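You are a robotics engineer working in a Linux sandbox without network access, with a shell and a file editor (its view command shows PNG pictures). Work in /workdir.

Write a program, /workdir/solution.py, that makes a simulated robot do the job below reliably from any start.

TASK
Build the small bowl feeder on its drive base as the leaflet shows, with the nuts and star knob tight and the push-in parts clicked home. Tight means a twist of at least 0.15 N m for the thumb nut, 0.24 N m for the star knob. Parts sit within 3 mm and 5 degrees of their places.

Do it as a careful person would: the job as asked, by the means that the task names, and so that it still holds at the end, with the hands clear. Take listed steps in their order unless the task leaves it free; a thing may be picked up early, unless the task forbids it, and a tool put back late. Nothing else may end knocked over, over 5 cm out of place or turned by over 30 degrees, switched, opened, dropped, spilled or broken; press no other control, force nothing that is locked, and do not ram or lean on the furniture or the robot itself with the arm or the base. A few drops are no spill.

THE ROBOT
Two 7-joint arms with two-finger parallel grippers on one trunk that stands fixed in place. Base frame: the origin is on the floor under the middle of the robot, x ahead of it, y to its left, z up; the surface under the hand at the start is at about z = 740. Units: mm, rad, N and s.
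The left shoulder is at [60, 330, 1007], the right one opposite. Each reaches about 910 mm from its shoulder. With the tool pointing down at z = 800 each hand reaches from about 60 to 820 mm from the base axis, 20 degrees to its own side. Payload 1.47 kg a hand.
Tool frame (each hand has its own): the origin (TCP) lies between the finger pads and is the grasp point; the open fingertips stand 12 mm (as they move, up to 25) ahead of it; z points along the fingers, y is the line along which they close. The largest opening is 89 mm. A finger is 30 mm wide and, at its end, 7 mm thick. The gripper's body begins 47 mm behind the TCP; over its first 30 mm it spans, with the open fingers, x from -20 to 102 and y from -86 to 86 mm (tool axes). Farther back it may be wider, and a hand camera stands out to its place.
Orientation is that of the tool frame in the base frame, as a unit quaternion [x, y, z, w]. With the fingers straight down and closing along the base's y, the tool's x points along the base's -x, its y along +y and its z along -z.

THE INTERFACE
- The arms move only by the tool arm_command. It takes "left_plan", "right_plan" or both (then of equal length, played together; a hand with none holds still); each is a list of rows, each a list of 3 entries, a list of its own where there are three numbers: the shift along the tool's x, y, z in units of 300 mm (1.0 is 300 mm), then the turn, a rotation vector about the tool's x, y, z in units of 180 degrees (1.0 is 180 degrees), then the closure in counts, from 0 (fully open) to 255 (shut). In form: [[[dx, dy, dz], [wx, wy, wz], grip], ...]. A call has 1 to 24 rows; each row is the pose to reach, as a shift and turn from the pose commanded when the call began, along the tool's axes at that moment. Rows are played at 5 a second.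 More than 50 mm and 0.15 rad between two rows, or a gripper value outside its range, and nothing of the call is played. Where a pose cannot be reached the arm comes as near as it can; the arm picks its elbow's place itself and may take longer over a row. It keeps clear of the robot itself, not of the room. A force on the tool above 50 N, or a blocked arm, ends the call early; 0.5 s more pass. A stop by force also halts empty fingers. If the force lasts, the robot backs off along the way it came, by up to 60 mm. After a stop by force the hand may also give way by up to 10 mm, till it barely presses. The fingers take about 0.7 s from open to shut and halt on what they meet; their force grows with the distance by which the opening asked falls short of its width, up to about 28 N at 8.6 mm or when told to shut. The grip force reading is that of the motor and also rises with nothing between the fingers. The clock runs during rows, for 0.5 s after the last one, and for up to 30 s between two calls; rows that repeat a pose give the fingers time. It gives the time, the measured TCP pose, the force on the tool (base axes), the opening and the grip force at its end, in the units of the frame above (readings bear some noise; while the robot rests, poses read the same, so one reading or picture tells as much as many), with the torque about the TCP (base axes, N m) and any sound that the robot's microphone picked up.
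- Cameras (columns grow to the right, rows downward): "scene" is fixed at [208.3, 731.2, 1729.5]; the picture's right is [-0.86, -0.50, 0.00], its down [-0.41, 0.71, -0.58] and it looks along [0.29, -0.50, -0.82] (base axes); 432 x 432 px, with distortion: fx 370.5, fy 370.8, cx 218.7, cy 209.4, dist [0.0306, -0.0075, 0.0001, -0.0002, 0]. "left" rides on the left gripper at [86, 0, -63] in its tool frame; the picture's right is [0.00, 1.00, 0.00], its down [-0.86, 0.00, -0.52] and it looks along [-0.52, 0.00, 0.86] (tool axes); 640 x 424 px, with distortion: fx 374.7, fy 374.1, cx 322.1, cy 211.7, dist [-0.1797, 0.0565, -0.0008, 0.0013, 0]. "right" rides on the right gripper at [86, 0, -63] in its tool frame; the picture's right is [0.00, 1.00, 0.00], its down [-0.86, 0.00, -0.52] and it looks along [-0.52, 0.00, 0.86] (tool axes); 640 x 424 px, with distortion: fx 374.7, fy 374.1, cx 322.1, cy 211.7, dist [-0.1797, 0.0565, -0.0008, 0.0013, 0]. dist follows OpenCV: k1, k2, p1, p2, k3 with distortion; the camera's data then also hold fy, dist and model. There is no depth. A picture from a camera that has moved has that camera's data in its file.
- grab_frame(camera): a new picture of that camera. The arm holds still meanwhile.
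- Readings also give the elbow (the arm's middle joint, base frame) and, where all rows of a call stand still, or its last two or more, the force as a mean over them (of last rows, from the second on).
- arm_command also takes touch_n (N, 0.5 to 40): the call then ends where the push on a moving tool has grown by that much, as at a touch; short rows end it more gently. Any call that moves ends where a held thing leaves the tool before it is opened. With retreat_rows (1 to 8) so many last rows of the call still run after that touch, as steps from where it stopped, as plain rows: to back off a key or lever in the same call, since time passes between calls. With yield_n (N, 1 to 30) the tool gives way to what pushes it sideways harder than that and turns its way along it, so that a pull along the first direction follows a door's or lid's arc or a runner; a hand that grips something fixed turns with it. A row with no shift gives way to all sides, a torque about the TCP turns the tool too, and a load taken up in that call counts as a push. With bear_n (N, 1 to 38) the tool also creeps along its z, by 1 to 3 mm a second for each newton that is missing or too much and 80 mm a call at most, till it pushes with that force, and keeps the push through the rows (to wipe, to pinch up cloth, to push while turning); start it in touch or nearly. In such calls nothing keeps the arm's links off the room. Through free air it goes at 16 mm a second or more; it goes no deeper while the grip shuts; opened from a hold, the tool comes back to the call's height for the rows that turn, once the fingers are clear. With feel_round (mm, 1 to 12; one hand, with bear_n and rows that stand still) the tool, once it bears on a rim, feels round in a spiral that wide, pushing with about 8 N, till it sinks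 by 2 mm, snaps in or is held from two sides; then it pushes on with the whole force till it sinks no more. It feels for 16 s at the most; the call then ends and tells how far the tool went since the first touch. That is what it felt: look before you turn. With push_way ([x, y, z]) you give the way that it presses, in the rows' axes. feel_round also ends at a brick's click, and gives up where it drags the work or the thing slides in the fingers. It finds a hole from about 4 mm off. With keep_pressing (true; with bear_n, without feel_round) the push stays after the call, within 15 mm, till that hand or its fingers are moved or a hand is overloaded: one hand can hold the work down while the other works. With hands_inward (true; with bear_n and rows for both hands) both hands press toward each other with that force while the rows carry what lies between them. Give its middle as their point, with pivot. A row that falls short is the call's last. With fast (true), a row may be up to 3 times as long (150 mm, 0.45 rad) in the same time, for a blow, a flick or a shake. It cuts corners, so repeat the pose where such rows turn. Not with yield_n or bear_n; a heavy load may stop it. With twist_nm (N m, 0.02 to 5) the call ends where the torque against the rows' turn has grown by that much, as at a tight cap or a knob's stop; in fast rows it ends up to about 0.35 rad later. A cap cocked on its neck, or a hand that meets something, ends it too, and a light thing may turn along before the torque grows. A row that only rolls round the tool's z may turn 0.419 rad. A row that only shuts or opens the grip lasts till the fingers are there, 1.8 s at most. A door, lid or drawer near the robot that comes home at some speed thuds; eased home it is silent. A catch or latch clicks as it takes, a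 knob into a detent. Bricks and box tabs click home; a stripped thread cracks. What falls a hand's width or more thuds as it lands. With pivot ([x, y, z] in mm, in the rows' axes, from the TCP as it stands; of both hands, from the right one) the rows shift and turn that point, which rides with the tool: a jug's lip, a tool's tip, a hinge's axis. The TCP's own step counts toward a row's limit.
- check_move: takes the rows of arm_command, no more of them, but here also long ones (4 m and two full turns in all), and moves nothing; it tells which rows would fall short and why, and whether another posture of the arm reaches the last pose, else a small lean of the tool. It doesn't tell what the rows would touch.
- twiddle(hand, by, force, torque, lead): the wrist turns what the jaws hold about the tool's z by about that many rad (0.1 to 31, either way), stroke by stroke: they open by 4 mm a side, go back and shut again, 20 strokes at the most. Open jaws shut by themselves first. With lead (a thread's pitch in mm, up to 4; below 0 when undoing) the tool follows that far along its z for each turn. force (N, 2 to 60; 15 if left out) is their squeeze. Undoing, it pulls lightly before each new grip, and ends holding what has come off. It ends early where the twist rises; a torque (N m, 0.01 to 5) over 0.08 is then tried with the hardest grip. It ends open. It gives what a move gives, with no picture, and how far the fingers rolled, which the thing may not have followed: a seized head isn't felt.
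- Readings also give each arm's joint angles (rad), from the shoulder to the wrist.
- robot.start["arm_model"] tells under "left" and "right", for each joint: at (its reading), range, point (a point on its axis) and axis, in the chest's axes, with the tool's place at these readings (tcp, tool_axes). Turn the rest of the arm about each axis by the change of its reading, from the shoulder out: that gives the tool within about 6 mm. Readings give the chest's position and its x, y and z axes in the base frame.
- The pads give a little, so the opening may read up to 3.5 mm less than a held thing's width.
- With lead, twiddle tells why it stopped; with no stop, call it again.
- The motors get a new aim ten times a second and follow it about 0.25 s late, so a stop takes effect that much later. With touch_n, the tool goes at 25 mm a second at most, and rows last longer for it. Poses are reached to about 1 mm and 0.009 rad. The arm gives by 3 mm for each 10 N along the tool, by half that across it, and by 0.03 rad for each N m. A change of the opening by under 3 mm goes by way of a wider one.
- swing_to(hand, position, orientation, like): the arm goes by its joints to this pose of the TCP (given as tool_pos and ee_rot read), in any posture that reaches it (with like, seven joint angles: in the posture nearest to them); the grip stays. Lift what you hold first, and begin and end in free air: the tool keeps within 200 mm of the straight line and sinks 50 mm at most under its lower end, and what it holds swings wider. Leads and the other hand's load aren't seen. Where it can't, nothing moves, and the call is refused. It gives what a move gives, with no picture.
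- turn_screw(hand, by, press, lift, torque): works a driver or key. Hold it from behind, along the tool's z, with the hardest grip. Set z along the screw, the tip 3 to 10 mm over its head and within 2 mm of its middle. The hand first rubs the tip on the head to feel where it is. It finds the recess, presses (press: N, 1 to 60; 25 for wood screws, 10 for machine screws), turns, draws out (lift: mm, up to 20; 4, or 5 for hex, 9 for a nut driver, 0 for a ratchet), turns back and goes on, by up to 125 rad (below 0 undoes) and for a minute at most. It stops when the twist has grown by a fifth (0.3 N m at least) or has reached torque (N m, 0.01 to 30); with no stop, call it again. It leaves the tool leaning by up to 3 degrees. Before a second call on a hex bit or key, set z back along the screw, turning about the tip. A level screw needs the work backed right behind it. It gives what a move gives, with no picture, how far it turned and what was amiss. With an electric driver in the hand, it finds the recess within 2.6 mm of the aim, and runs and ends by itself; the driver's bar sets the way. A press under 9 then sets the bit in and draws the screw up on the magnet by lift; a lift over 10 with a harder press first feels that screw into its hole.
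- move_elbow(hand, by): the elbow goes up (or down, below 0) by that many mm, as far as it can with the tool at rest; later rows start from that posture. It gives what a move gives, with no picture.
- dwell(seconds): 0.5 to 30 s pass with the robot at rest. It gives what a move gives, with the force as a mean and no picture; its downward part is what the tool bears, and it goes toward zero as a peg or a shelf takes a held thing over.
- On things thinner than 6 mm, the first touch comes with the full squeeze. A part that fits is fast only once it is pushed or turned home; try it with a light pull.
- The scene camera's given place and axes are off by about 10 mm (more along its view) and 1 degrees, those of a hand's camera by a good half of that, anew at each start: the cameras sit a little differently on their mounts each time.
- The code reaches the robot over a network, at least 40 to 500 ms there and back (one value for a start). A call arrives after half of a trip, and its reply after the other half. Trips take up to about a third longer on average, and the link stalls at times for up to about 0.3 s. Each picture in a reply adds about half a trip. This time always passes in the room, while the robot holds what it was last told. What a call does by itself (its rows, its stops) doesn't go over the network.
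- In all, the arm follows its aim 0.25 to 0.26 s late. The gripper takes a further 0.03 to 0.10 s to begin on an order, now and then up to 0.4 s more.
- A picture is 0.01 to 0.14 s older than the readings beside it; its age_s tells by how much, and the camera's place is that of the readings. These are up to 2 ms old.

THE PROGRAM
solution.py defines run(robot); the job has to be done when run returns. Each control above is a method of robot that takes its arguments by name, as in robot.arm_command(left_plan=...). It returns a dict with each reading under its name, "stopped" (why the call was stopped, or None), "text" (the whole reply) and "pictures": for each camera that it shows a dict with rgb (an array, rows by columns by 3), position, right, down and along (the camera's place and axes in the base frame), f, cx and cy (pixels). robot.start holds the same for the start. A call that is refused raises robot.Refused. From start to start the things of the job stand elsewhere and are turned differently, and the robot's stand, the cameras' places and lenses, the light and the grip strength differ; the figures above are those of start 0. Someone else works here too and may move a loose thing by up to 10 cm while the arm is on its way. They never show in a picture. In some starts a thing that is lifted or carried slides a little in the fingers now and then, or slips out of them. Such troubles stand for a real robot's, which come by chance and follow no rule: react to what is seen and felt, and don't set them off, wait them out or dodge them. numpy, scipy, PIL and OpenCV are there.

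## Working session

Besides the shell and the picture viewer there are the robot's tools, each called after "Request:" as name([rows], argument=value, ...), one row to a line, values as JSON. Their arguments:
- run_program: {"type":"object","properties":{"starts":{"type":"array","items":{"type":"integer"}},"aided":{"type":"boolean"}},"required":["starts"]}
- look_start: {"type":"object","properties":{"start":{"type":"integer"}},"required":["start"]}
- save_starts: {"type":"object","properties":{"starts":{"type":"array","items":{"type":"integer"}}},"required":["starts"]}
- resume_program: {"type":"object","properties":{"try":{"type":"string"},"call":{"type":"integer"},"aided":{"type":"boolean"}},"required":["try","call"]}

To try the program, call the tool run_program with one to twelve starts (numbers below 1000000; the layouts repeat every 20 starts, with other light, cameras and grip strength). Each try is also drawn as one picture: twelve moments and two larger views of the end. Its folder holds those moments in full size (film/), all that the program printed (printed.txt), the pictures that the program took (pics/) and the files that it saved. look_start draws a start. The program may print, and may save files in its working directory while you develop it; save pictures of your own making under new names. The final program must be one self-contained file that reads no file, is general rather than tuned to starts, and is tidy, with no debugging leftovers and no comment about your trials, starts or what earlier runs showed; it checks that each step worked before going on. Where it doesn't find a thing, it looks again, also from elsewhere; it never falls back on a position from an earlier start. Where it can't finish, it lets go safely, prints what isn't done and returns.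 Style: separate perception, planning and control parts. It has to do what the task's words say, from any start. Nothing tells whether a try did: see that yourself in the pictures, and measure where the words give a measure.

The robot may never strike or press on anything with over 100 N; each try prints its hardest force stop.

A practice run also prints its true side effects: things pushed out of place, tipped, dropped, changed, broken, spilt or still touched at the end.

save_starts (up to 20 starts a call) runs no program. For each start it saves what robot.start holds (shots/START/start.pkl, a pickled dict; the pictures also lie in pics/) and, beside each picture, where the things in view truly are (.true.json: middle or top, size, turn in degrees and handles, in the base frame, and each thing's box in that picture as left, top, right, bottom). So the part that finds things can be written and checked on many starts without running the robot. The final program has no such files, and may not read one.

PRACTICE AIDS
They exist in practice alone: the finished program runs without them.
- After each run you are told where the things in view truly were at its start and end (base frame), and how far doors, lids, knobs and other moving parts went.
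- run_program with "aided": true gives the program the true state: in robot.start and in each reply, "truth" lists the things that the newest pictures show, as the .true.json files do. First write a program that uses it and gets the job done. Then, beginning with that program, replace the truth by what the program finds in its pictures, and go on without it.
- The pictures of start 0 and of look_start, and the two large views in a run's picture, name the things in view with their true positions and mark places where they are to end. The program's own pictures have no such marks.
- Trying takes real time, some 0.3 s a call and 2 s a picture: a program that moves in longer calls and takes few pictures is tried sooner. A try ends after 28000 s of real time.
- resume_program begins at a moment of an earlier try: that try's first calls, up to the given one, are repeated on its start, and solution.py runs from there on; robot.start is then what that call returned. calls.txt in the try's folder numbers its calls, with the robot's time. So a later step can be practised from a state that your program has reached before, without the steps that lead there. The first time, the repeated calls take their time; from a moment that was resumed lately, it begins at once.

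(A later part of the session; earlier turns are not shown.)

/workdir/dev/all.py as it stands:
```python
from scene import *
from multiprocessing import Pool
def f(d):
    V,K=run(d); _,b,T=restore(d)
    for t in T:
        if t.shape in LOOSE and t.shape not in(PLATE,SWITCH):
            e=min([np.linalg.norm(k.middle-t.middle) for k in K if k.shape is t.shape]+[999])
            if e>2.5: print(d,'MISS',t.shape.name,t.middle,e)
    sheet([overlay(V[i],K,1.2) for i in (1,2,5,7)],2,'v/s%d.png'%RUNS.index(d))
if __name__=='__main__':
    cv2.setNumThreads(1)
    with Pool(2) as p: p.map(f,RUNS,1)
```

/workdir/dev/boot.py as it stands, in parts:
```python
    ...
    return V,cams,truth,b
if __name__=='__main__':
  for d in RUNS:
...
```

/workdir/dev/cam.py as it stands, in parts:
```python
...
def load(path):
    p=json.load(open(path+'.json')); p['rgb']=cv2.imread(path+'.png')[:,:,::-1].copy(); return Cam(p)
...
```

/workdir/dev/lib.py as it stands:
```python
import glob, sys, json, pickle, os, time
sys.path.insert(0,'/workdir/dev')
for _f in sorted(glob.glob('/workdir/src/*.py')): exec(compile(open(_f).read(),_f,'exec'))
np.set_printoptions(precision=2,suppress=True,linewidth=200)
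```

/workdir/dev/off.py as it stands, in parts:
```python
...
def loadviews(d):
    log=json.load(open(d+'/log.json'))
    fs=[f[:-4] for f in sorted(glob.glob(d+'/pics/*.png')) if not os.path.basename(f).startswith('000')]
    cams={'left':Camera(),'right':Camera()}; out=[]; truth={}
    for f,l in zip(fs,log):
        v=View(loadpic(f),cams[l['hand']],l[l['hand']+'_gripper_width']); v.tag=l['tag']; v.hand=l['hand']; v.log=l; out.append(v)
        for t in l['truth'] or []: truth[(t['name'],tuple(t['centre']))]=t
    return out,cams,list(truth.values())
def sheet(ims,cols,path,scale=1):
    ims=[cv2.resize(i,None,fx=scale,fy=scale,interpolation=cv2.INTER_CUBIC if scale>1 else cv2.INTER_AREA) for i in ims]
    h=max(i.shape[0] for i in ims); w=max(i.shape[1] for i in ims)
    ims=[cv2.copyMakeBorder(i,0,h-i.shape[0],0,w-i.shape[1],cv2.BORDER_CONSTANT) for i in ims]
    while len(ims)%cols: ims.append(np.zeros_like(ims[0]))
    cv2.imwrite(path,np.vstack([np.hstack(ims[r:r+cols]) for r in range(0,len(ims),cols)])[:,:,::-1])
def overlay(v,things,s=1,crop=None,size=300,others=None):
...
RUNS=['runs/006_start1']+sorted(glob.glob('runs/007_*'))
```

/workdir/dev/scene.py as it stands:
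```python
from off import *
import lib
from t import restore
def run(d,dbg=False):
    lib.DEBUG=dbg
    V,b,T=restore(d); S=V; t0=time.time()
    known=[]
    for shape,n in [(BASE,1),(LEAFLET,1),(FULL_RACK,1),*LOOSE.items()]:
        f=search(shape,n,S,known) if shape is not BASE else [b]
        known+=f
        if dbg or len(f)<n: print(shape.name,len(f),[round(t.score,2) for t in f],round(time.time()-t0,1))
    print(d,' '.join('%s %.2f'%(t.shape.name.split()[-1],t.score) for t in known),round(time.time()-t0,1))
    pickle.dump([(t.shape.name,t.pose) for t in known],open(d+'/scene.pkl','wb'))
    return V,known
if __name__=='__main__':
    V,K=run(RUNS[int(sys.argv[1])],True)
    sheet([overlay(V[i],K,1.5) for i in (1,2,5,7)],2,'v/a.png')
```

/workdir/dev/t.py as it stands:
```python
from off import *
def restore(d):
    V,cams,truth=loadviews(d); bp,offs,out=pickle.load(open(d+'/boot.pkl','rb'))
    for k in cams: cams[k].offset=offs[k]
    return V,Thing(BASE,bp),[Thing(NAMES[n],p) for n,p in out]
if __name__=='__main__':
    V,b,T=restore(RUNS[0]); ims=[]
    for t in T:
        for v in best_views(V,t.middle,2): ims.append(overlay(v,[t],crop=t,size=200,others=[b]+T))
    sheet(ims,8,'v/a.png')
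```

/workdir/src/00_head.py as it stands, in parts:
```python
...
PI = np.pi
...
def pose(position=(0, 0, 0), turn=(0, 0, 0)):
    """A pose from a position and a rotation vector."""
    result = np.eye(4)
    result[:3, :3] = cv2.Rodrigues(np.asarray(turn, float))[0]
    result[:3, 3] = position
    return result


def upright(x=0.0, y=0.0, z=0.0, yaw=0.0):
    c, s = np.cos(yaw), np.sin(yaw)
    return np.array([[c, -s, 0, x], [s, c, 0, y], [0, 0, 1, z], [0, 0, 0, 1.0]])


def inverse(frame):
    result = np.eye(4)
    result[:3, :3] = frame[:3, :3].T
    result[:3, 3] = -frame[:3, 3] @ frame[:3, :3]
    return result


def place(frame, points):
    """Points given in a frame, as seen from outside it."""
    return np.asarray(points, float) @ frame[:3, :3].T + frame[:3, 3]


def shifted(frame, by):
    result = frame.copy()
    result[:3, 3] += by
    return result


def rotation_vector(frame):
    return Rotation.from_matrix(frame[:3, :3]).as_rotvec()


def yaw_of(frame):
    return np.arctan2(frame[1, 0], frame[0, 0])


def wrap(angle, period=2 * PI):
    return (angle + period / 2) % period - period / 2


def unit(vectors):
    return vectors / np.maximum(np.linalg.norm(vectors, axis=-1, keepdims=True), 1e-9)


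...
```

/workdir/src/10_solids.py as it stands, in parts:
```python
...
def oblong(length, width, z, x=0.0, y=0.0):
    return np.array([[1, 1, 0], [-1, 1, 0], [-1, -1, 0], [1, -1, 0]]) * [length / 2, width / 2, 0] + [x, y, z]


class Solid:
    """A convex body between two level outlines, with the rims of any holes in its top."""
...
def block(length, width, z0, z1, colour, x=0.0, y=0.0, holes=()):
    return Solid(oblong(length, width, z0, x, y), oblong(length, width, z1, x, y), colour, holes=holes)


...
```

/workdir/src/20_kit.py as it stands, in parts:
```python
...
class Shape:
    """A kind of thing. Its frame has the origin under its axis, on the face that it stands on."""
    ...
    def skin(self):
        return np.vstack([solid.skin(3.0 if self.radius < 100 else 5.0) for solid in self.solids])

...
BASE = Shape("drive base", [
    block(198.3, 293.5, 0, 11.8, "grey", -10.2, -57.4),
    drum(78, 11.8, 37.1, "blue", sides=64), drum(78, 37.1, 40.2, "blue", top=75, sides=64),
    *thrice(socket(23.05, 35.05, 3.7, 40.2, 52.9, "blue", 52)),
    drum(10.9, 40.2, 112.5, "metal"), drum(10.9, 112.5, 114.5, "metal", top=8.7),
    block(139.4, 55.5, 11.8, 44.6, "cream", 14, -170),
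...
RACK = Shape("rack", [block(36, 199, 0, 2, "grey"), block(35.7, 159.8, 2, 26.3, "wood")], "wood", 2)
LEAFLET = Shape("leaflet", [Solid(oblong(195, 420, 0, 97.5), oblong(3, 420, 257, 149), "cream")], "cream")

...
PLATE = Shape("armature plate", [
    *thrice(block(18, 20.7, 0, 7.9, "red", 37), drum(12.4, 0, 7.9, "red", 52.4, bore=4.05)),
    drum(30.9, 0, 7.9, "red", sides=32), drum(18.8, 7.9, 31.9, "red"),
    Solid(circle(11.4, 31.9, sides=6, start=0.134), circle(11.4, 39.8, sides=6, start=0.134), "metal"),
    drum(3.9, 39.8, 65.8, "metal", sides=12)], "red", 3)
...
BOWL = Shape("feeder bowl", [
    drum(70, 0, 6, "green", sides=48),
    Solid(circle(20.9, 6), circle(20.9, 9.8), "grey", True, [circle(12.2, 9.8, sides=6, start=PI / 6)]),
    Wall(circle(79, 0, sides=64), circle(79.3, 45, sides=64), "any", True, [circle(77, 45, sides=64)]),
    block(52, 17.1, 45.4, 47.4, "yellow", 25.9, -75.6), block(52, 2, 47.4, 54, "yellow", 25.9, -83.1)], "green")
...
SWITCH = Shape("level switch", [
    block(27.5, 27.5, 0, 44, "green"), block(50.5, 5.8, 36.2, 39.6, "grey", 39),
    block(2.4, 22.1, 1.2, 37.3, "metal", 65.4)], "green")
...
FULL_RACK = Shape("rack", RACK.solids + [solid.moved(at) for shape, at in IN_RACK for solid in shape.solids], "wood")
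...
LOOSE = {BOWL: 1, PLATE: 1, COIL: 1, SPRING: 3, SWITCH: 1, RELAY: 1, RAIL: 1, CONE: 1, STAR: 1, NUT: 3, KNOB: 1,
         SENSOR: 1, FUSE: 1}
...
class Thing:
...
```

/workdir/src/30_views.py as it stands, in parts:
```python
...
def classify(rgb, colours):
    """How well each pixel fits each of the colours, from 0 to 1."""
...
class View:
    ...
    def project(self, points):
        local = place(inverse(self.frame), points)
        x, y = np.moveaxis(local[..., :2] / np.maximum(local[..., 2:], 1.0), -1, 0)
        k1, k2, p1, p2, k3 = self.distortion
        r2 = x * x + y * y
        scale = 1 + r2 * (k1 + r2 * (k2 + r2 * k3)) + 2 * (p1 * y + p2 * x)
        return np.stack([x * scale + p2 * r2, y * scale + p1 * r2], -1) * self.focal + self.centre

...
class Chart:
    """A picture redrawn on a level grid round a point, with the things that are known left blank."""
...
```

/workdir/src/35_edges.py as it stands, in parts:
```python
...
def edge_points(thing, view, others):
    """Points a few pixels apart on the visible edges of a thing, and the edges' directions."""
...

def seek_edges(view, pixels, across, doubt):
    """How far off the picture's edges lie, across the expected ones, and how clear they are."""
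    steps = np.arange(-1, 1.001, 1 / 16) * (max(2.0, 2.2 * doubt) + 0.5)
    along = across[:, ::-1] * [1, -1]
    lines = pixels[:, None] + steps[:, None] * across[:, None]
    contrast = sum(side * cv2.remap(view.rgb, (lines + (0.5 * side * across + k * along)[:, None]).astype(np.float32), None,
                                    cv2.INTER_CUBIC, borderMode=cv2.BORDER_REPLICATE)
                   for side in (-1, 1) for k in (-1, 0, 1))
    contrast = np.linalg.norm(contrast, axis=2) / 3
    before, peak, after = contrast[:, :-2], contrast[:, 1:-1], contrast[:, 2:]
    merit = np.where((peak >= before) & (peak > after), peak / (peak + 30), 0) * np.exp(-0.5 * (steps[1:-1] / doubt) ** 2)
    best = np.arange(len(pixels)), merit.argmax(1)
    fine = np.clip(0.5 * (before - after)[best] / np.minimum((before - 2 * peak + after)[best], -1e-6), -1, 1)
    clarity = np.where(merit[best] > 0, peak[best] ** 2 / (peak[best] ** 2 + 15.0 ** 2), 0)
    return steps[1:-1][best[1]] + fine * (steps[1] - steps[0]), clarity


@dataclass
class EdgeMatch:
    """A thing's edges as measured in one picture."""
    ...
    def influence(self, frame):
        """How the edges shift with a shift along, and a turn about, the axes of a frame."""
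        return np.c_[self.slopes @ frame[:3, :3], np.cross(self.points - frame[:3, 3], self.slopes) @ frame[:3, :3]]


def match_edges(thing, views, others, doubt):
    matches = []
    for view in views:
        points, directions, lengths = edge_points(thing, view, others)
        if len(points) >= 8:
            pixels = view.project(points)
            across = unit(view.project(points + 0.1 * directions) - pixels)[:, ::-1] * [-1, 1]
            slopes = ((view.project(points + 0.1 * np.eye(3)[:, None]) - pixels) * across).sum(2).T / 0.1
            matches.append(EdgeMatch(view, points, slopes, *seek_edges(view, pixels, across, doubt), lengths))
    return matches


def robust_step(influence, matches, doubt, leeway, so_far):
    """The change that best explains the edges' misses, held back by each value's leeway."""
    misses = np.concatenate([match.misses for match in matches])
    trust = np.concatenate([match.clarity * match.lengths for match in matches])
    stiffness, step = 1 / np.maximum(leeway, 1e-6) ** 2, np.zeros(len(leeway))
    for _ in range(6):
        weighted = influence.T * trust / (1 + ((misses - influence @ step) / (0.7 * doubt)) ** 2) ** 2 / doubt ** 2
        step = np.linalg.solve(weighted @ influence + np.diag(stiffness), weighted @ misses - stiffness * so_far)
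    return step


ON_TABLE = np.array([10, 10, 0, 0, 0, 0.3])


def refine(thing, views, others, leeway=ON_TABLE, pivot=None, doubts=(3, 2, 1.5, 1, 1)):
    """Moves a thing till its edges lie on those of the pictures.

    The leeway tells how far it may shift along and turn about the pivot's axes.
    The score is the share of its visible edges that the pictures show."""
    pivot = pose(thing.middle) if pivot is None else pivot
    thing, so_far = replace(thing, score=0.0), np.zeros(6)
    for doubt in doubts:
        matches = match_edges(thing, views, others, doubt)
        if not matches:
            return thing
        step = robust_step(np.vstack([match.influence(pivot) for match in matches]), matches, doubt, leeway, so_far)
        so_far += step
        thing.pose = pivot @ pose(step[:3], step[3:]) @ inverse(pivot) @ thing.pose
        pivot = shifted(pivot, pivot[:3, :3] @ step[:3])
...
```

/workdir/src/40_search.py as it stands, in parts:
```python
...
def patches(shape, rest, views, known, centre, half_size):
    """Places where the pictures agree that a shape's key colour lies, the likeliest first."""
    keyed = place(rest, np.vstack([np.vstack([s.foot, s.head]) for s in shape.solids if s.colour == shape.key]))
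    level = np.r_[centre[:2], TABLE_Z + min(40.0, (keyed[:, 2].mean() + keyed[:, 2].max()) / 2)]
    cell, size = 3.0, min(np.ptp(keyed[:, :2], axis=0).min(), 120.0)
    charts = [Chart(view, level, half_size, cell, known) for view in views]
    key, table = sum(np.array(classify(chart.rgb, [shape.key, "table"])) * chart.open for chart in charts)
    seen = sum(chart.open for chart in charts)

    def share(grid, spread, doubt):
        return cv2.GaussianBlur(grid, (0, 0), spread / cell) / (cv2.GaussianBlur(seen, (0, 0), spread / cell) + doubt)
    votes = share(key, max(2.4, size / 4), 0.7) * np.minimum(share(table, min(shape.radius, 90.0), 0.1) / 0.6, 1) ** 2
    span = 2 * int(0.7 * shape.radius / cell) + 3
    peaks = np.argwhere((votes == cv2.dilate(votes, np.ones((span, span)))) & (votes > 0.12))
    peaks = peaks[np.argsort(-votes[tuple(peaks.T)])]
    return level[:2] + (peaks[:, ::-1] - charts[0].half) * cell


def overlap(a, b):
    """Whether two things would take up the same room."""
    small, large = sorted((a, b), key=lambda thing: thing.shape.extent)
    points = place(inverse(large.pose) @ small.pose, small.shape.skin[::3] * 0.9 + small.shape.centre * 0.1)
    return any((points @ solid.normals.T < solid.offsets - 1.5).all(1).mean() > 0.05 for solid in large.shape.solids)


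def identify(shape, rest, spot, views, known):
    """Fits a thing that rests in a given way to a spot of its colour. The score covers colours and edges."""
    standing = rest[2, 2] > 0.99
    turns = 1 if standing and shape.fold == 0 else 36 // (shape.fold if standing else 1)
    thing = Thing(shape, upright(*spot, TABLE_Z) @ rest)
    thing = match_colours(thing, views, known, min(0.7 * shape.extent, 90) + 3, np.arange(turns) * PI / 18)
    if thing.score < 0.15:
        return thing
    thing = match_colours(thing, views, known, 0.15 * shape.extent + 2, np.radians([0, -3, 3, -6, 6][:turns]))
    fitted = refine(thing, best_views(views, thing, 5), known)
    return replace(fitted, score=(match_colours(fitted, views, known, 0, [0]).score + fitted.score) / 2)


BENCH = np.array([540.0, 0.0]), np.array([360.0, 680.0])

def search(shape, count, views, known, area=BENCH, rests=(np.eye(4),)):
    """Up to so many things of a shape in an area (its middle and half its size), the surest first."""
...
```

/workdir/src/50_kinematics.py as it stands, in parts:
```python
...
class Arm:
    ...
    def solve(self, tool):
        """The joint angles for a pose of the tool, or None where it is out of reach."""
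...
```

```bash
cd /workdir && python - <<'E'
s=open('src/40_search.py').read()
s=s.replace('share(table, min(shape.radius, 90.0), 0.1) / 0.6, 1) ** 2','share(table, min(shape.radius, 70.0) + 30, 0.1) / 0.8, 1) ** 2')
a=s.index('    points = place(inverse(large.pose)'); b=s.index('def identify')
s=s[:a]+'''    points = place(inverse(large.pose) @ small.pose, 0.7 * small.shape.skin[::3] + 0.3 * small.shape.centre)
    return np.any([(points @ solid.normals.T < solid.offsets).all(1) for solid in large.shape.solids], 0).mean() > 0.1


'''+s[b:]
s=s.replace('BENCH = np.array([540.0, 0.0]), np.array([360.0, 680.0])','BENCH = np.array([530.0, 0.0]), np.array([340.0, 680.0])')
s=s.replace('(votes > 0.12)','(votes > 0.07)')
open('src/40_search.py','w').write(s)
E
cat > dev/t2.py <<'E'
from t import *
ims=[]
for d in RUNS:
    V,b,T=restore(d)
    ch=[Chart(v,np.array([700,200,740.]),np.array([330,480]),3,[]) for v in V]
    im=sum(c.rgb*c.open[...,None] for c in ch)/(sum(c.open for c in ch)[...,None]+.01)
    tb=sum(classify(c.rgb,['table'])[0]*c.open for c in ch)/(sum(c.open for c in ch)+.01)
    mx=np.max([classify(c.rgb,['table'])[0]*c.open for c in ch],0)
    ims.append(np.vstack([im,np.dstack([tb,tb,tb])*255,np.dstack([mx]*3)*255]).astype('u1'))
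sheet(ims,7,'v/a.png',1)
E
python dev/t2.py
```

```text
(no output)
```

View /workdir/v/a.png

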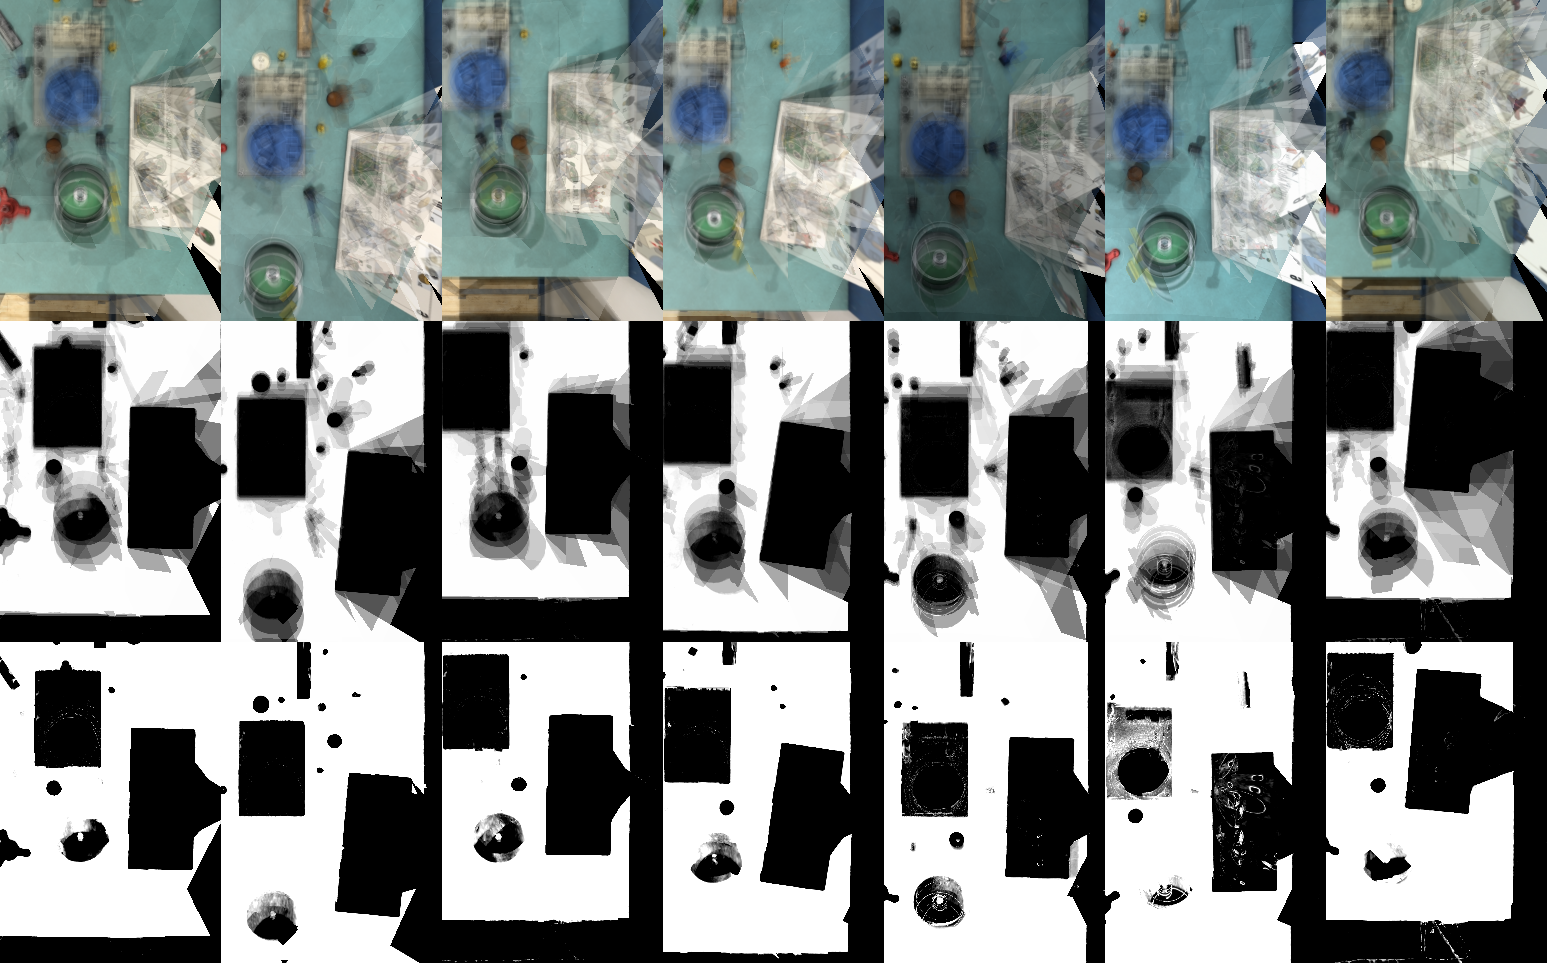

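```bash
cd /workdir && python - <<'E'
s=open('src/20_kit.py').read()
s=s.replace('''LEAFLET = Shape("leaflet", [Solid(oblong(195, 420, 0, 97.5), oblong(3, 420, 257, 149), "cream")], "cream")''','''LEAFLET = Shape("leaflet", [Solid(oblong(195, 420, 0), oblong(3, 420, 257, 51), "cream")], "cream")
LEAFLET_FOOT = Shape("leaflet", [block(195, 420, 0, 1, "cream")], "cream", 2)''')
open('src/20_kit.py','w').write(s)
s=open('dev/scene.py').read()
s=s.replace('(LEAFLET,1)','(LEAFLET_FOOT,1)').replace("        known+=f\n","""        if shape is LEAFLET_FOOT: f=[Thing(LEAFLET,upright(*t.pose[:3,3],wrap(yaw_of(t.pose),PI)),t.score) for t in f]
        known+=f
""")
open('dev/scene.py','w').write(s)
E
time OMP_NUM_THREADS=1 OPENBLAS_NUM_THREADS=1 python -u dev/all.py
```

```text
runs/006_start1 base 1.00 leaflet 0.43 rack 0.45 bowl 0.63 plate 0.61 coil 0.52 pack 0.54 pack 0.50 pack 0.50 switch 0.54 relay 0.55 rail 0.71 cone 0.66 knob 0.59 nut 0.64 nut 0.58 nut 0.58 knob 0.70 sensor 0.61 fuse 0.58 38.3
runs/007_start0 base 1.00 leaflet 0.42 rack 0.48 bowl 0.64 plate 0.62 coil 0.49 pack 0.59 pack 0.57 pack 0.51 switch 0.57 relay 0.50 rail 0.64 cone 0.70 knob 0.52 nut 0.63 nut 0.62 nut 0.52 knob 0.65 sensor 0.61 fuse 0.57 44.1
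runs/007_start12 base 1.00 leaflet 0.38 rack 0.48 bowl 0.66 plate 0.59 coil 0.54 pack 0.52 pack 0.52 pack 0.48 switch 0.52 relay 0.50 rail 0.63 cone 0.66 knob 0.37 nut 0.57 nut 0.46 nut 0.45 knob 0.59 sensor 0.54 fuse 0.50 40.1
runs/007_start2 base 1.00 leaflet 0.38 rack 0.55 bowl 0.54 plate 0.54 coil 0.44 pack 0.48 pack 0.46 pack 0.43 switch 0.61 relay 0.62 rail 0.73 cone 0.71 knob 0.51 nut 0.67 nut 0.63 nut 0.59 knob 0.74 sensor 0.69 fuse 0.61 34.9
runs/007_start2 MISS relay [311.89 -21.7  757.75] 3.235058718444554
spring pack 2 [np.float64(0.54), np.float64(0.52)] 22.1
runs/007_start3 base 1.00 leaflet 0.32 rack 0.44 bowl 0.59 plate 0.57 coil 0.40 pack 0.54 pack 0.47 pack 0.46 switch 0.52 relay 0.43 rail 0.58 cone 0.63 knob 0.48 nut 0.52 nut 0.50 nut 0.50 knob 0.52 sensor 0.55 fuse 0.51 37.1
runs/007_start3 MISS thumb nut [ 530.65 -331.39  747.4 ] 2.602910373734548
runs/007_start3 MISS thumb nut [372.54 -41.59 747.4 ] 2.7157850739098413
runs/007_start5 base 1.00 leaflet 0.45 rack 0.36 bowl 0.62 plate 0.65 coil 0.39 pack 0.54 pack 0.52 switch 0.49 relay 0.53 rail 0.44 cone 0.71 knob 0.42 nut 0.60 nut 0.55 nut 0.52 knob 0.68 sensor 0.62 fuse 0.52 37.8
runs/007_start5 MISS spring pack [633.54 165.48 788.15] 336.38126787137827
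runs/007_start5 MISS feed rail [ 777.2  -136.36  748.2 ] 2.890610978038127
runs/007_start9 base 1.00 leaflet 0.31 rack 0.57 bowl 0.57 plate 0.54 coil 0.40 pack 0.52 pack 0.48 pack 0.44 switch 0.62 relay 0.58 rail 0.67 cone 0.72 knob 0.53 nut 0.56 nut 0.55 nut 0.49 knob 0.67 sensor 0.64 fuse 0.54 27.7
real	2m30.104s
user	4m18.714s
sys	0m10.355s
```

```bash
cd /workdir && cat > dev/t2.py <<'E'
from t import *
SH={s.name:s for s in [BASE,LEAFLET,FULL_RACK,*LOOSE]}
ims=[]
for i in (3,4,5):
    d=RUNS[i]; V,b,T=restore(d)
    K=[Thing(SH[n],p) for n,p in pickle.load(open(d+'/scene.pkl','rb'))]
    print(d)
    for k,v in enumerate(V):
        r=refine(b,[v],K[1:],doubts=(3,2,1,1)); 
        if r.score: print('  ',k,v.hand,v.tag,(r.pose-b.pose)[:2,3],'%.2f'%np.degrees(yaw_of(r.pose)-yaw_of(b.pose)),'%.2f'%r.score)
    if i==4: ims=[overlay(V[k],K,1.4) for k in (5,6,-1,-2)]
sheet(ims,2,'v/a.png')
E
python dev/t2.py
```

```text
runs/007_start2
   1 left survey [-0.75 -0.76] 0.39 0.54
   2 left survey [-1.38 -0.14] 0.36 0.46
   3 left survey [ 0.79 -0.95] 0.50 0.60
   5 right survey [ 0.03 -0.02] -0.04 0.79
   6 right survey [-0.07  0.09] 0.04 0.74
   7 right survey [-0.22  0.05] 0.11 0.73
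   8 left base [-3.    0.62] 0.43 0.48
   9 left base [-0.71  0.09] 0.29 0.55
   10 left base [-2.87 -1.15] 0.27 0.51
   11 right base [-0.1   0.04] 0.03 0.81
   12 right base [0.1  0.08] 0.01 0.76
   13 right base [ 0.1  -0.13] -0.01 0.72
runs/007_start3
   1 left survey [-0.1 -0.2] 0.05 0.62
   2 left survey [ 0.04 -0.06] 0.00 0.70
   3 left survey [-0.16 -0.06] -0.00 0.70
   5 right survey [-0.06 -0.22] -0.05 0.65
   6 right survey [-0.07 -0.7 ] -0.20 0.52
   7 right survey [ 1.95 -0.24] -0.77 0.57
   8 left base [-0.07 -0.02] 0.01 0.65
   9 left base [0.11 0.02] -0.02 0.64
   10 left base [0.06 0.24] 0.02 0.65
   11 right base [-0.03 -2.2 ] -0.20 0.33
   12 right base [0.17 0.04] -0.06 0.30
   13 right base [-1.37 -1.11] 0.03 0.36
runs/007_start5
   1 left survey [ 0.12 -0.12] 0.02 0.70
   2 left survey [0.1  0.03] -0.08 0.70
   3 left survey [-0.03 -0.01] -0.02 0.76
   5 right survey [ 1.4  -0.17] -0.02 0.73
   6 right survey [ 0.06 -0.15] 0.08 0.66
   7 right survey [-1.26  0.45] 0.22 0.66
   8 left base [-0.35  0.24] -0.08 0.65
   9 left base [-0.2  0. ] -0.10 0.68
   10 left base [-0.03  0.14] -0.06 0.70
   11 right base [ 0.15 -0.06] 0.10 0.70
   12 right base [ 1.71 -0.2 ] 0.03 0.64
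   13 right base [1.38 0.66] 0.05 0.57
```

View /workdir/v/a.png

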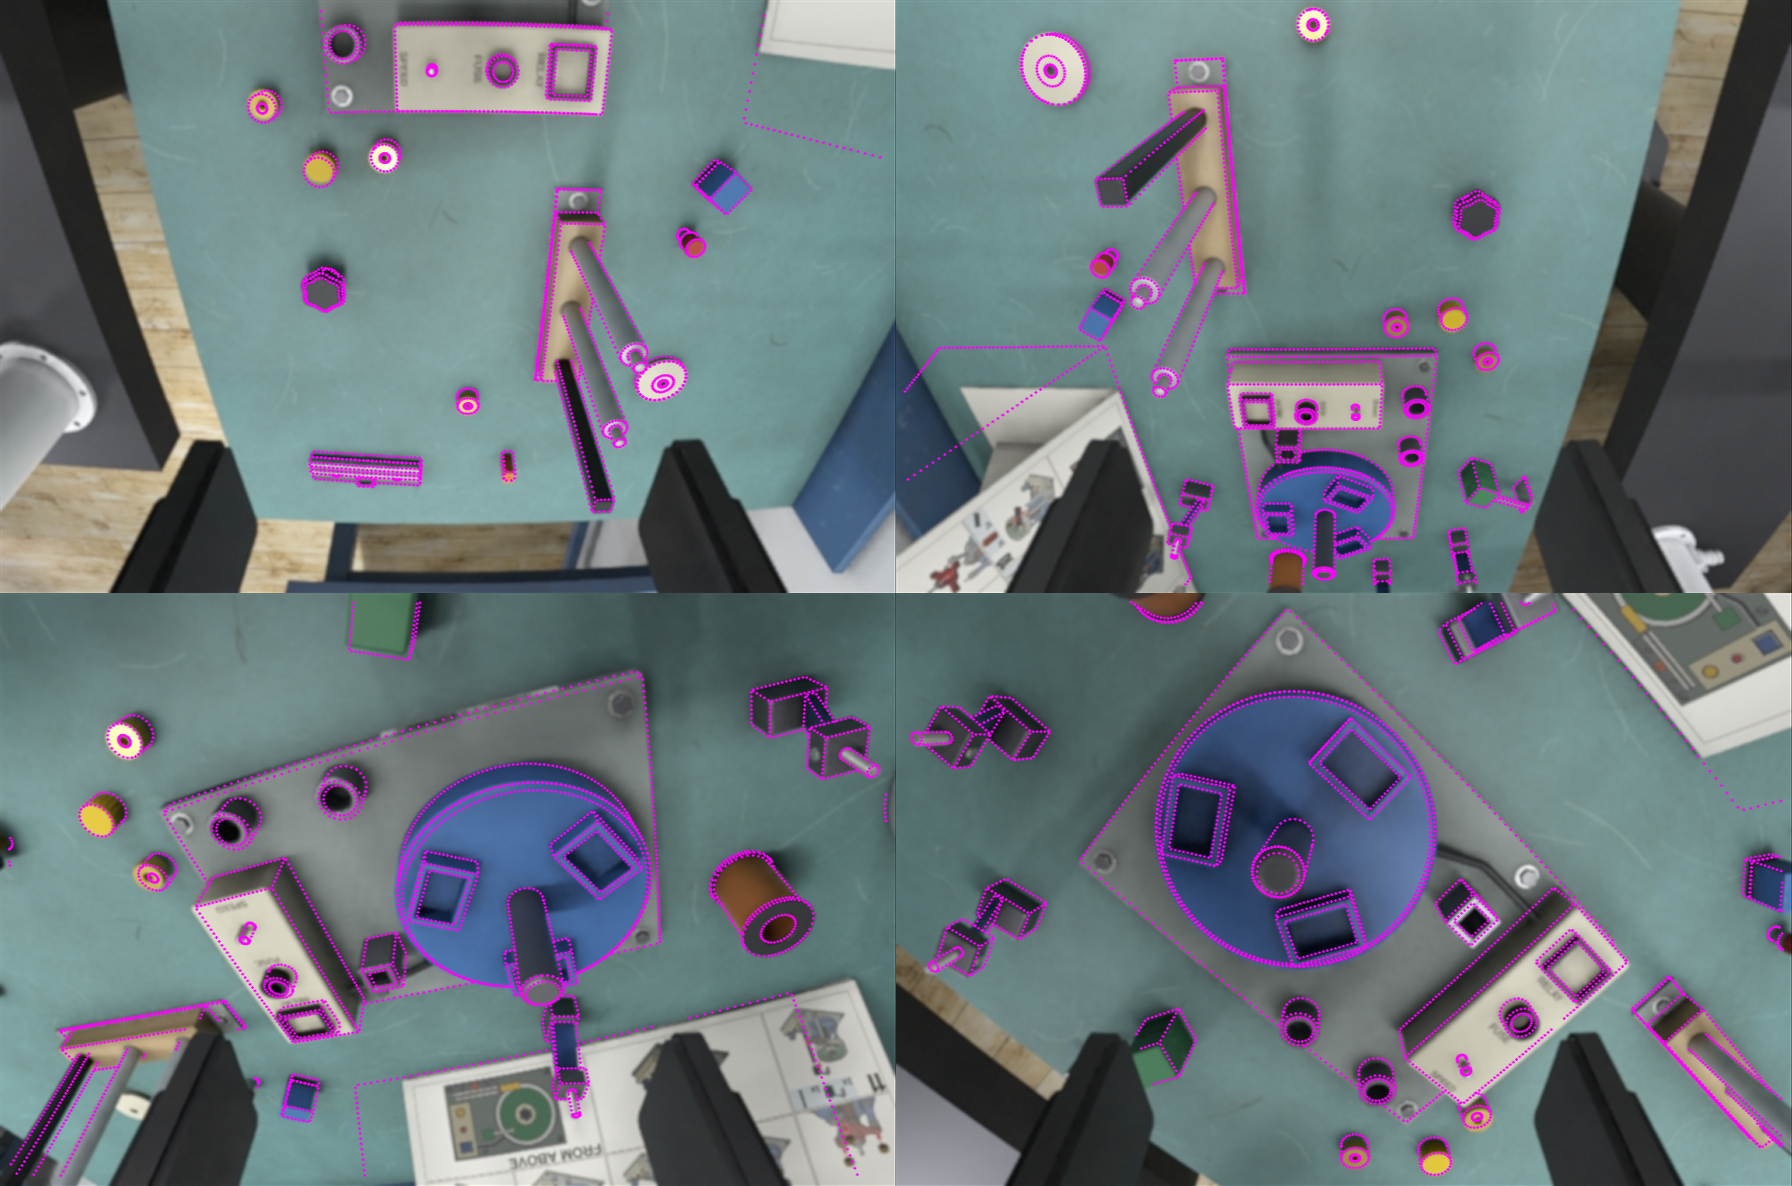

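```bash
cd /workdir && python - <<'E'
s=open('src/35_edges.py').read()
a=s.index('def seek_edges'); b=s.index('@dataclass\nclass EdgeMatch')
s=s[:a]+'''def contrast_across(view, pixels, across, steps):
    """The picture's contrast across each expected edge, at so many pixels from it."""
    lines, along = pixels[:, None] + steps[:, None] * across[:, None], across[:, ::-1] * [1, -1]
    change = sum(side * cv2.remap(view.rgb, (lines + (0.5 * side * across + k * along)[:, None]).astype(np.float32),
                                  None, cv2.INTER_CUBIC, borderMode=cv2.BORDER_REPLICATE)
                 for side in (-1, 1) for k in (-1, 0, 1))
    return np.linalg.norm(change, axis=2) / 3


def common_shift(view, pixels, across, lengths, reach):
    """The shift in the picture that puts most of the expected edges on real ones."""
    contrast = contrast_across(view, pixels, across, np.arange(-3 * reach, 3 * reach + 1) / 2)
    shifts = np.mgrid[-reach:reach + 1, -reach:reach + 1].reshape(2, -1).T
    hits = np.take_along_axis(contrast / (contrast + 25), np.round(2 * across @ shifts.T + 3 * reach).astype(int), 1)
    return shifts[(lengths @ hits * (1 - 0.05 * (shifts ** 2).sum(1) / reach ** 2)).argmax()]


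def seek_edges(view, pixels, across, doubt):
    """How far off the picture's edges lie, across the expected ones, and how clear they are."""
    steps = np.arange(-1, 1.001, 1 / 12) * (max(2.0, 2.2 * doubt) + 0.5)
    contrast = contrast_across(view, pixels, across, steps)
    before, peak, after = contrast[:, :-2], contrast[:, 1:-1], contrast[:, 2:]
    merit = ((peak >= before) & (peak > after)) * peak / (peak + 30) * np.exp(-0.5 * (steps[1:-1] / doubt) ** 2)
    best = np.arange(len(pixels)), merit.argmax(1)
    fine = np.clip(0.5 * (before - after)[best] / np.minimum((before - 2 * peak + after)[best], -1e-6), -1, 1)
    clarity = np.where(merit[best] > 0, peak[best] ** 2 / (peak[best] ** 2 + 15.0 ** 2), 0)
    return steps[1:-1][best[1]] + fine * (steps[1] - steps[0]), clarity


'''+s[b:]
a=s.index('def match_edges')
s=s[:a]+'''def match_edges(thing, views, others, doubt):
    """With a doubt of over 3 pixels, the edges are first sought all together."""
    matches = []
    for view in views:
        points, directions, lengths = edge_points(thing, view, others)
        if len(points) >= 8:
            pixels = view.project(points)
            across = unit(view.project(points + 0.1 * directions) - pixels)[:, ::-1] * [-1, 1]
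            slopes = ((view.project(points + 0.1 * np.eye(3)[:, None]) - pixels) * across).sum(2).T / 0.1
            shift = common_shift(view, pixels, across, lengths, doubt) if doubt > 3 else np.zeros(2)
            misses, clarity = seek_edges(view, pixels + shift, across, min(doubt, 2.5))
            matches.append(EdgeMatch(view, points, slopes, misses + across @ shift, clarity, lengths))
    return matches


def robust_step(influence, matches, doubt, leeway, so_far):
    """The change that best explains the edges' misses, held back by each value's leeway."""
    misses = np.concatenate([match.misses for match in matches])
    trust = np.concatenate([match.clarity * match.lengths for match in matches])
    stiffness, step = 1 / np.maximum(leeway, 1e-6) ** 2, np.zeros(len(leeway))
    for tolerance in np.geomspace(2 * doubt, 0.8 * min(doubt, 2.5), 6):
        weighted = influence.T * trust / (1 + ((misses - influence @ step) / tolerance) ** 2) ** 2
        step = np.linalg.solve(weighted @ influence + np.diag(stiffness), weighted @ misses - stiffness * so_far)
    return step


ON_TABLE = np.array([20, 20, 0, 0, 0, 0.3])
MOUNT_LEEWAY = np.array([4, 4, 7, 0.012, 0.012, 0.012])


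def refine(thing, views, others, leeway=ON_TABLE, pivot=None, doubts=(5, 2, 1.5, 1, 1)):
    """Moves a thing till its edges lie on those of the pictures.

    The leeway tells how far it may shift along and turn about the pivot's axes.
    The score is the share of its visible edges that the pictures show."""
    pivot = pose(thing.middle) if pivot is None else pivot
    thing, so_far = replace(thing, score=0.0), np.zeros(6)
    for doubt in doubts:
        matches = match_edges(thing, views, others, doubt)
        if not matches:
            return thing
        step = robust_step(np.vstack([match.influence(pivot) for match in matches]), matches, doubt, leeway, so_far)
        so_far += step
        thing.pose = pivot @ pose(step[:3], step[3:]) @ inverse(pivot) @ thing.pose
        pivot = shifted(pivot, pivot[:3, :3] @ step[:3])
    thing.score = (sum((match.lengths * match.clarity * np.exp(-(match.misses / 1.2) ** 2)).sum() for match in matches)
                   / sum(match.lengths.sum() for match in matches))
    return thing


def calibrate(things, views, others, doubts):
    """Corrects the places of things on the table together with how the cameras sit on their mounts."""
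    cameras = list(dict.fromkeys(view.camera for view in views))
    leeway = np.r_[np.tile(MOUNT_LEEWAY, len(cameras)), np.tile(ON_TABLE, len(things))]
    for doubt in doubts:
        matches, rows = [], []
        for k, thing in enumerate(things, len(cameras)):
            for match in match_edges(thing, views, [other for other in things + others if other is not thing], doubt):
                row = np.zeros((len(match.misses), len(leeway) // 6, 6))
                row[:, cameras.index(match.view.camera)] = -match.influence(match.view.frame)
                row[:, k] = match.influence(thing.pose)
                matches.append(match)
                rows.append(row.reshape(len(row), -1))
        so_far = np.r_[np.ravel([[c.offset[:3, 3], rotation_vector(c.offset)] for c in cameras]), np.zeros(6 * len(things))]
        steps = robust_step(np.vstack(rows), matches, doubt, leeway, so_far).reshape(-1, 2, 3)
        for camera, step in zip(cameras, steps):
            camera.offset = camera.offset @ pose(*step)
        for thing, step in zip(things, steps[len(cameras):]):
            thing.pose = thing.pose @ pose(*step)
'''
open('src/35_edges.py','w').write(s)
s=open('src/40_search.py').read()
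s=s.replace('min(0.7 * shape.extent, 90) + 3','0.7 * shape.extent + 3')
open('src/40_search.py','w').write(s)
E
cat > dev/all.py <<'E'
from off import *
from boot import truthpose
from multiprocessing import Pool
def fmt(cams): return [np.r_[c.offset[:3,3],100*rotation_vector(c.offset)] for c in cams.values()]
def f(d):
    V,cams,truth=loadviews(d); t0=time.time(); S=[v for v in V if v.tag=='survey']; out=[d]
    b=search(BASE,1,S,[]); 
    if not b: import lib; lib.DEBUG=True; search(BASE,1,S,[]); return
    b=b[0]; out.append('base %.2f'%b.score)
    calibrate([b],S,[],(16,10,6,2))
    calibrate([b],V,[],(16,10,6,4,2,1.5,1)); out.append(fmt(cams))
    K=[b]
    for shape,n in [(LEAFLET_FOOT,1),(FULL_RACK,1),*LOOSE.items()]:
        f=search(shape,n,V,K)
        if shape is LEAFLET_FOOT: f=[Thing(LEAFLET,upright(*t.pose[:3,3],wrap(yaw_of(t.pose),PI)),t.score) for t in f]
        K+=f
        if len(f)<n: out.append('LACK '+shape.name)
    t1=time.time()
    calibrate([k for k in K if k.shape is not LEAFLET],V,[k for k in K if k.shape is LEAFLET],(2,1,1)); out.append(fmt(cams))
    out.append(' '.join('%s %.2f'%(t.shape.name.split()[-1],t.score) for t in K)+' %.0f %.0f'%(t1-t0,time.time()-t1))
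    E=[]
    for t in map(truthpose,truth):
        if t.shape in LOOSE and t.shape not in(PLATE,SWITCH,BOWL):
            e=min([(k.middle-t.middle)[:2] for k in K if k.shape is t.shape]+[np.array([99,99])],key=np.linalg.norm); E.append(e)
            if np.linalg.norm(e)>2: out.append(('MISS',t.shape.name,t.middle,e))
    out.append(('err',np.median(E,0),np.std(E,0),'base',b.pose[:2,3],np.degrees(yaw_of(b.pose)).round(2)))
    out.append(' '.join('%.2f'%np.linalg.norm((r.pose-b.pose)[:2,3]) for r in (refine(b,[v],K[1:],doubts=(3,2,1,1)) for v in V) if r.score))
    print('\n   '.join(map(str,out)))
    pickle.dump(({k:c.offset for k,c in cams.items()},[(t.shape.name,t.pose) for t in K]),open(d+'/scene.pkl','wb'))
    sheet([overlay(V[i],K,1.2) for i in (1,2,5,7)],2,'v/s%d.png'%RUNS.index(d))
if __name__=='__main__':
    cv2.setNumThreads(1)
    with Pool(2) as p: p.map(f,[RUNS[int(a)] for a in sys.argv[1:]] or RUNS,1)
E
time OMP_NUM_THREADS=1 OPENBLAS_NUM_THREADS=1 python -u dev/all.py
```

```text
runs/007_start0
   base 0.40
   [array([  1.79,  -2.28, -10.29,  -0.27,  -0.04,  -0.48]), array([ 2.87,  0.44, -3.31,  1.08,  0.44, -0.16])]
   [array([  2.23,  -2.14, -10.2 ,  -0.22,  -0.15,  -0.42]), array([ 3.07,  0.27, -3.53,  0.98,  0.38, -0.15])]
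   base 0.40 leaflet 0.46 rack 0.50 bowl 0.64 plate 0.62 coil 0.55 pack 0.61 pack 0.58 pack 0.56 switch 0.59 relay 0.57 rail 0.63 cone 0.74 knob 0.54 nut 0.67 nut 0.63 nut 0.54 knob 0.69 sensor 0.62 fuse 0.59 47 11
   ('MISS', 'feed rail', array([ 573. , -373. ,  748.2]), array([0.21, 2.25]))
   ('MISS', 'thumb nut', array([664. , 102. , 747.4]), array([0.43, 1.97]))
   ('MISS', 'star knob', array([ 773.  , -124.  ,  754.85]), array([-0.36,  2.01]))
   ('err', array([0.28, 1.68]), array([0.46, 0.35]), 'base', array([529.79, 156.63]), np.float64(0.14))
   0.53 0.67 0.31 0.72 1.10 1.15 0.64 1.12 0.52 0.91 0.73 0.72
runs/006_start1
   base 0.43
   [array([-1.76,  2.  ,  6.72, -0.28, -0.09,  0.18]), array([ 2.98,  4.1 , -2.46, -0.26, -0.23,  0.21])]
   [array([-1.57,  1.65,  6.85, -0.37, -0.13,  0.17]), array([ 2.92,  3.94, -2.58, -0.29, -0.22,  0.47])]
   base 0.43 leaflet 0.52 rack 0.44 bowl 0.64 plate 0.61 coil 0.54 pack 0.55 pack 0.55 pack 0.54 switch 0.52 relay 0.55 rail 0.68 cone 0.67 knob 0.56 nut 0.60 nut 0.59 nut 0.56 knob 0.68 sensor 0.61 fuse 0.57 48 12
   ('err', array([ 0.93, -0.35]), array([0.69, 0.44]), 'base', array([580.62,   5.34]), np.float64(0.21))
   0.37 0.23 0.33 0.35 0.57 0.29 0.78 0.97 1.52 0.27 0.70 0.87
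runs/007_start12
   base 0.42
   [array([ 0.16, -1.63, -0.42, -0.29,  0.34,  0.12]), array([-5.  , -4.67, -3.94, -0.81, -0.7 ,  0.17])]
   [array([ 0.01, -1.76, -0.51, -0.31,  0.38,  0.14]), array([-4.91, -4.56, -3.89, -0.79, -0.71, -0.28])]
   base 0.42 leaflet 0.53 rack 0.47 bowl 0.65 plate 0.58 coil 0.54 pack 0.54 pack 0.54 pack 0.51 switch 0.52 relay 0.49 rail 0.65 cone 0.66 knob 0.36 nut 0.56 nut 0.47 nut 0.44 knob 0.59 sensor 0.55 fuse 0.50 48 10
   ('err', array([-0.92, -0.19]), array([0.76, 0.26]), 'base', array([479.72, -45.33]), np.float64(-0.16))
   0.60 0.29 0.40 0.70 0.85 0.87 0.92 0.80 0.86 1.32 0.39 1.16
runs/007_start2
   base 0.40
   [array([ 1.6 , -4.68, -5.21, -0.5 ,  0.81, -0.78]), array([-3.8 , -3.95,  0.01,  0.41, -0.19,  0.3 ])]
   [array([ 1.81, -4.04, -4.99, -0.38,  0.75, -0.6 ]), array([-3.8 , -4.02, -0.02,  0.39, -0.19,  0.31])]
   base 0.40 leaflet 0.44 rack 0.54 bowl 0.54 plate 0.55 coil 0.45 pack 0.50 pack 0.46 pack 0.43 switch 0.63 relay 0.62 rail 0.74 cone 0.71 knob 0.51 nut 0.66 nut 0.63 nut 0.58 knob 0.73 sensor 0.69 fuse 0.60 51 9
   ('MISS', 'rail sensor', array([723., -88., 755.]), array([1.77, 1.52]))
   ('err', array([0.66, 0.7 ]), array([0.5 , 0.39]), 'base', array([481.06,  56.02]), np.float64(0.07))
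   0.96 1.40 0.47 0.07 0.13 0.53 2.52 1.14 2.21 0.03 0.26 0.28
runs/007_start5
   base 0.33
   [array([-4.56, -5.37,  6.07, -0.2 ,  0.13, -0.57]), array([ 3.1 , -4.55, 10.68,  0.54, -0.  , -0.73])]
   LACK spring pack
   [array([-4.19, -5.32,  6.14, -0.23,  0.02, -0.61]), array([ 3.48, -4.34, 10.52,  0.58, -0.14, -0.63])]
   base 0.33 leaflet 0.40 rack 0.40 bowl 0.62 plate 0.65 coil 0.40 pack 0.53 pack 0.52 switch 0.50 relay 0.55 rail 0.53 cone 0.76 knob 0.43 nut 0.62 nut 0.60 nut 0.53 knob 0.69 sensor 0.68 fuse 0.55 56 8
   ('MISS', 'spring pack', array([633.  , 165.  , 788.15]), array([99, 99]))
   ('MISS', 'thumb nut', array([ 400. , -442. ,  747.4]), array([ 2.06, -0.06]))
   ('MISS', 'star knob', array([ 311.  , -456.  ,  754.85]), array([ 2.24, -0.5 ]))
   ('err', array([ 1.55, -0.04]), array([29.29, 29.76]), 'base', array([480.96, 105.51]), np.float64(0.18))
   0.12 0.49 0.37 0.68 0.63 0.80 1.04 0.82 0.40 0.39 0.81 0.86
runs/007_start3
   base 0.35
   [array([ 0.57, -1.93, 12.92,  0.43, -0.14,  0.16]), array([-0.46, -7.56, -2.26,  0.05,  0.82,  0.29])]
   [array([ 0.52, -2.14, 12.79,  0.35, -0.12,  0.04]), array([-0.19, -6.71, -1.94,  0.23,  0.75,  0.19])]
   base 0.35 leaflet 0.33 rack 0.44 bowl 0.59 plate 0.57 coil 0.40 pack 0.55 pack 0.50 pack 0.48 switch 0.53 relay 0.46 rail 0.59 cone 0.70 knob 0.50 nut 0.64 nut 0.60 nut 0.58 knob 0.60 sensor 0.57 fuse 0.53 57 10
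   ('MISS', 'feed rail', array([ 419. , -440. ,  748.2]), array([-1.2 , -1.89]))
   ('MISS', 'thumb nut', array([374. , -41. , 747.4]), array([-1.18, -1.77]))
   ('err', array([-0.32, -1.36]), array([0.69, 0.56]), 'base', array([530.2 , 154.77]), np.float64(-0.05))
   0.07 0.13 0.54 1.29 1.07 2.87 0.12 0.24 0.46 1.37 1.18 1.74
runs/007_start9
   base 0.36
   [array([ 2.2 , -7.24,  2.5 ,  0.72,  1.41, -0.95]), array([-0.14, -1.18, -5.88,  0.07,  1.27, -0.59])]
   [array([ 3.49, -6.74,  2.17,  0.83,  1.05, -0.99]), array([-0.15, -1.25, -5.89,  0.04,  1.28, -0.58])]
   base 0.36 leaflet 0.42 rack 0.57 bowl 0.57 plate 0.55 coil 0.41 pack 0.53 pack 0.49 pack 0.44 switch 0.62 relay 0.58 rail 0.67 cone 0.72 knob 0.53 nut 0.58 nut 0.55 nut 0.49 knob 0.66 sensor 0.64 fuse 0.53 38 8
   ('err', array([0.36, 0.72]), array([0.39, 0.38]), 'base', array([480.39, -44.27]), np.float64(0.03))
   0.45 0.55 0.70 0.31 0.17 0.30 1.27 1.11 1.14 0.21 0.28 0.06
real	4m5.529s
user	7m10.553s
sys	0m5.114s
```

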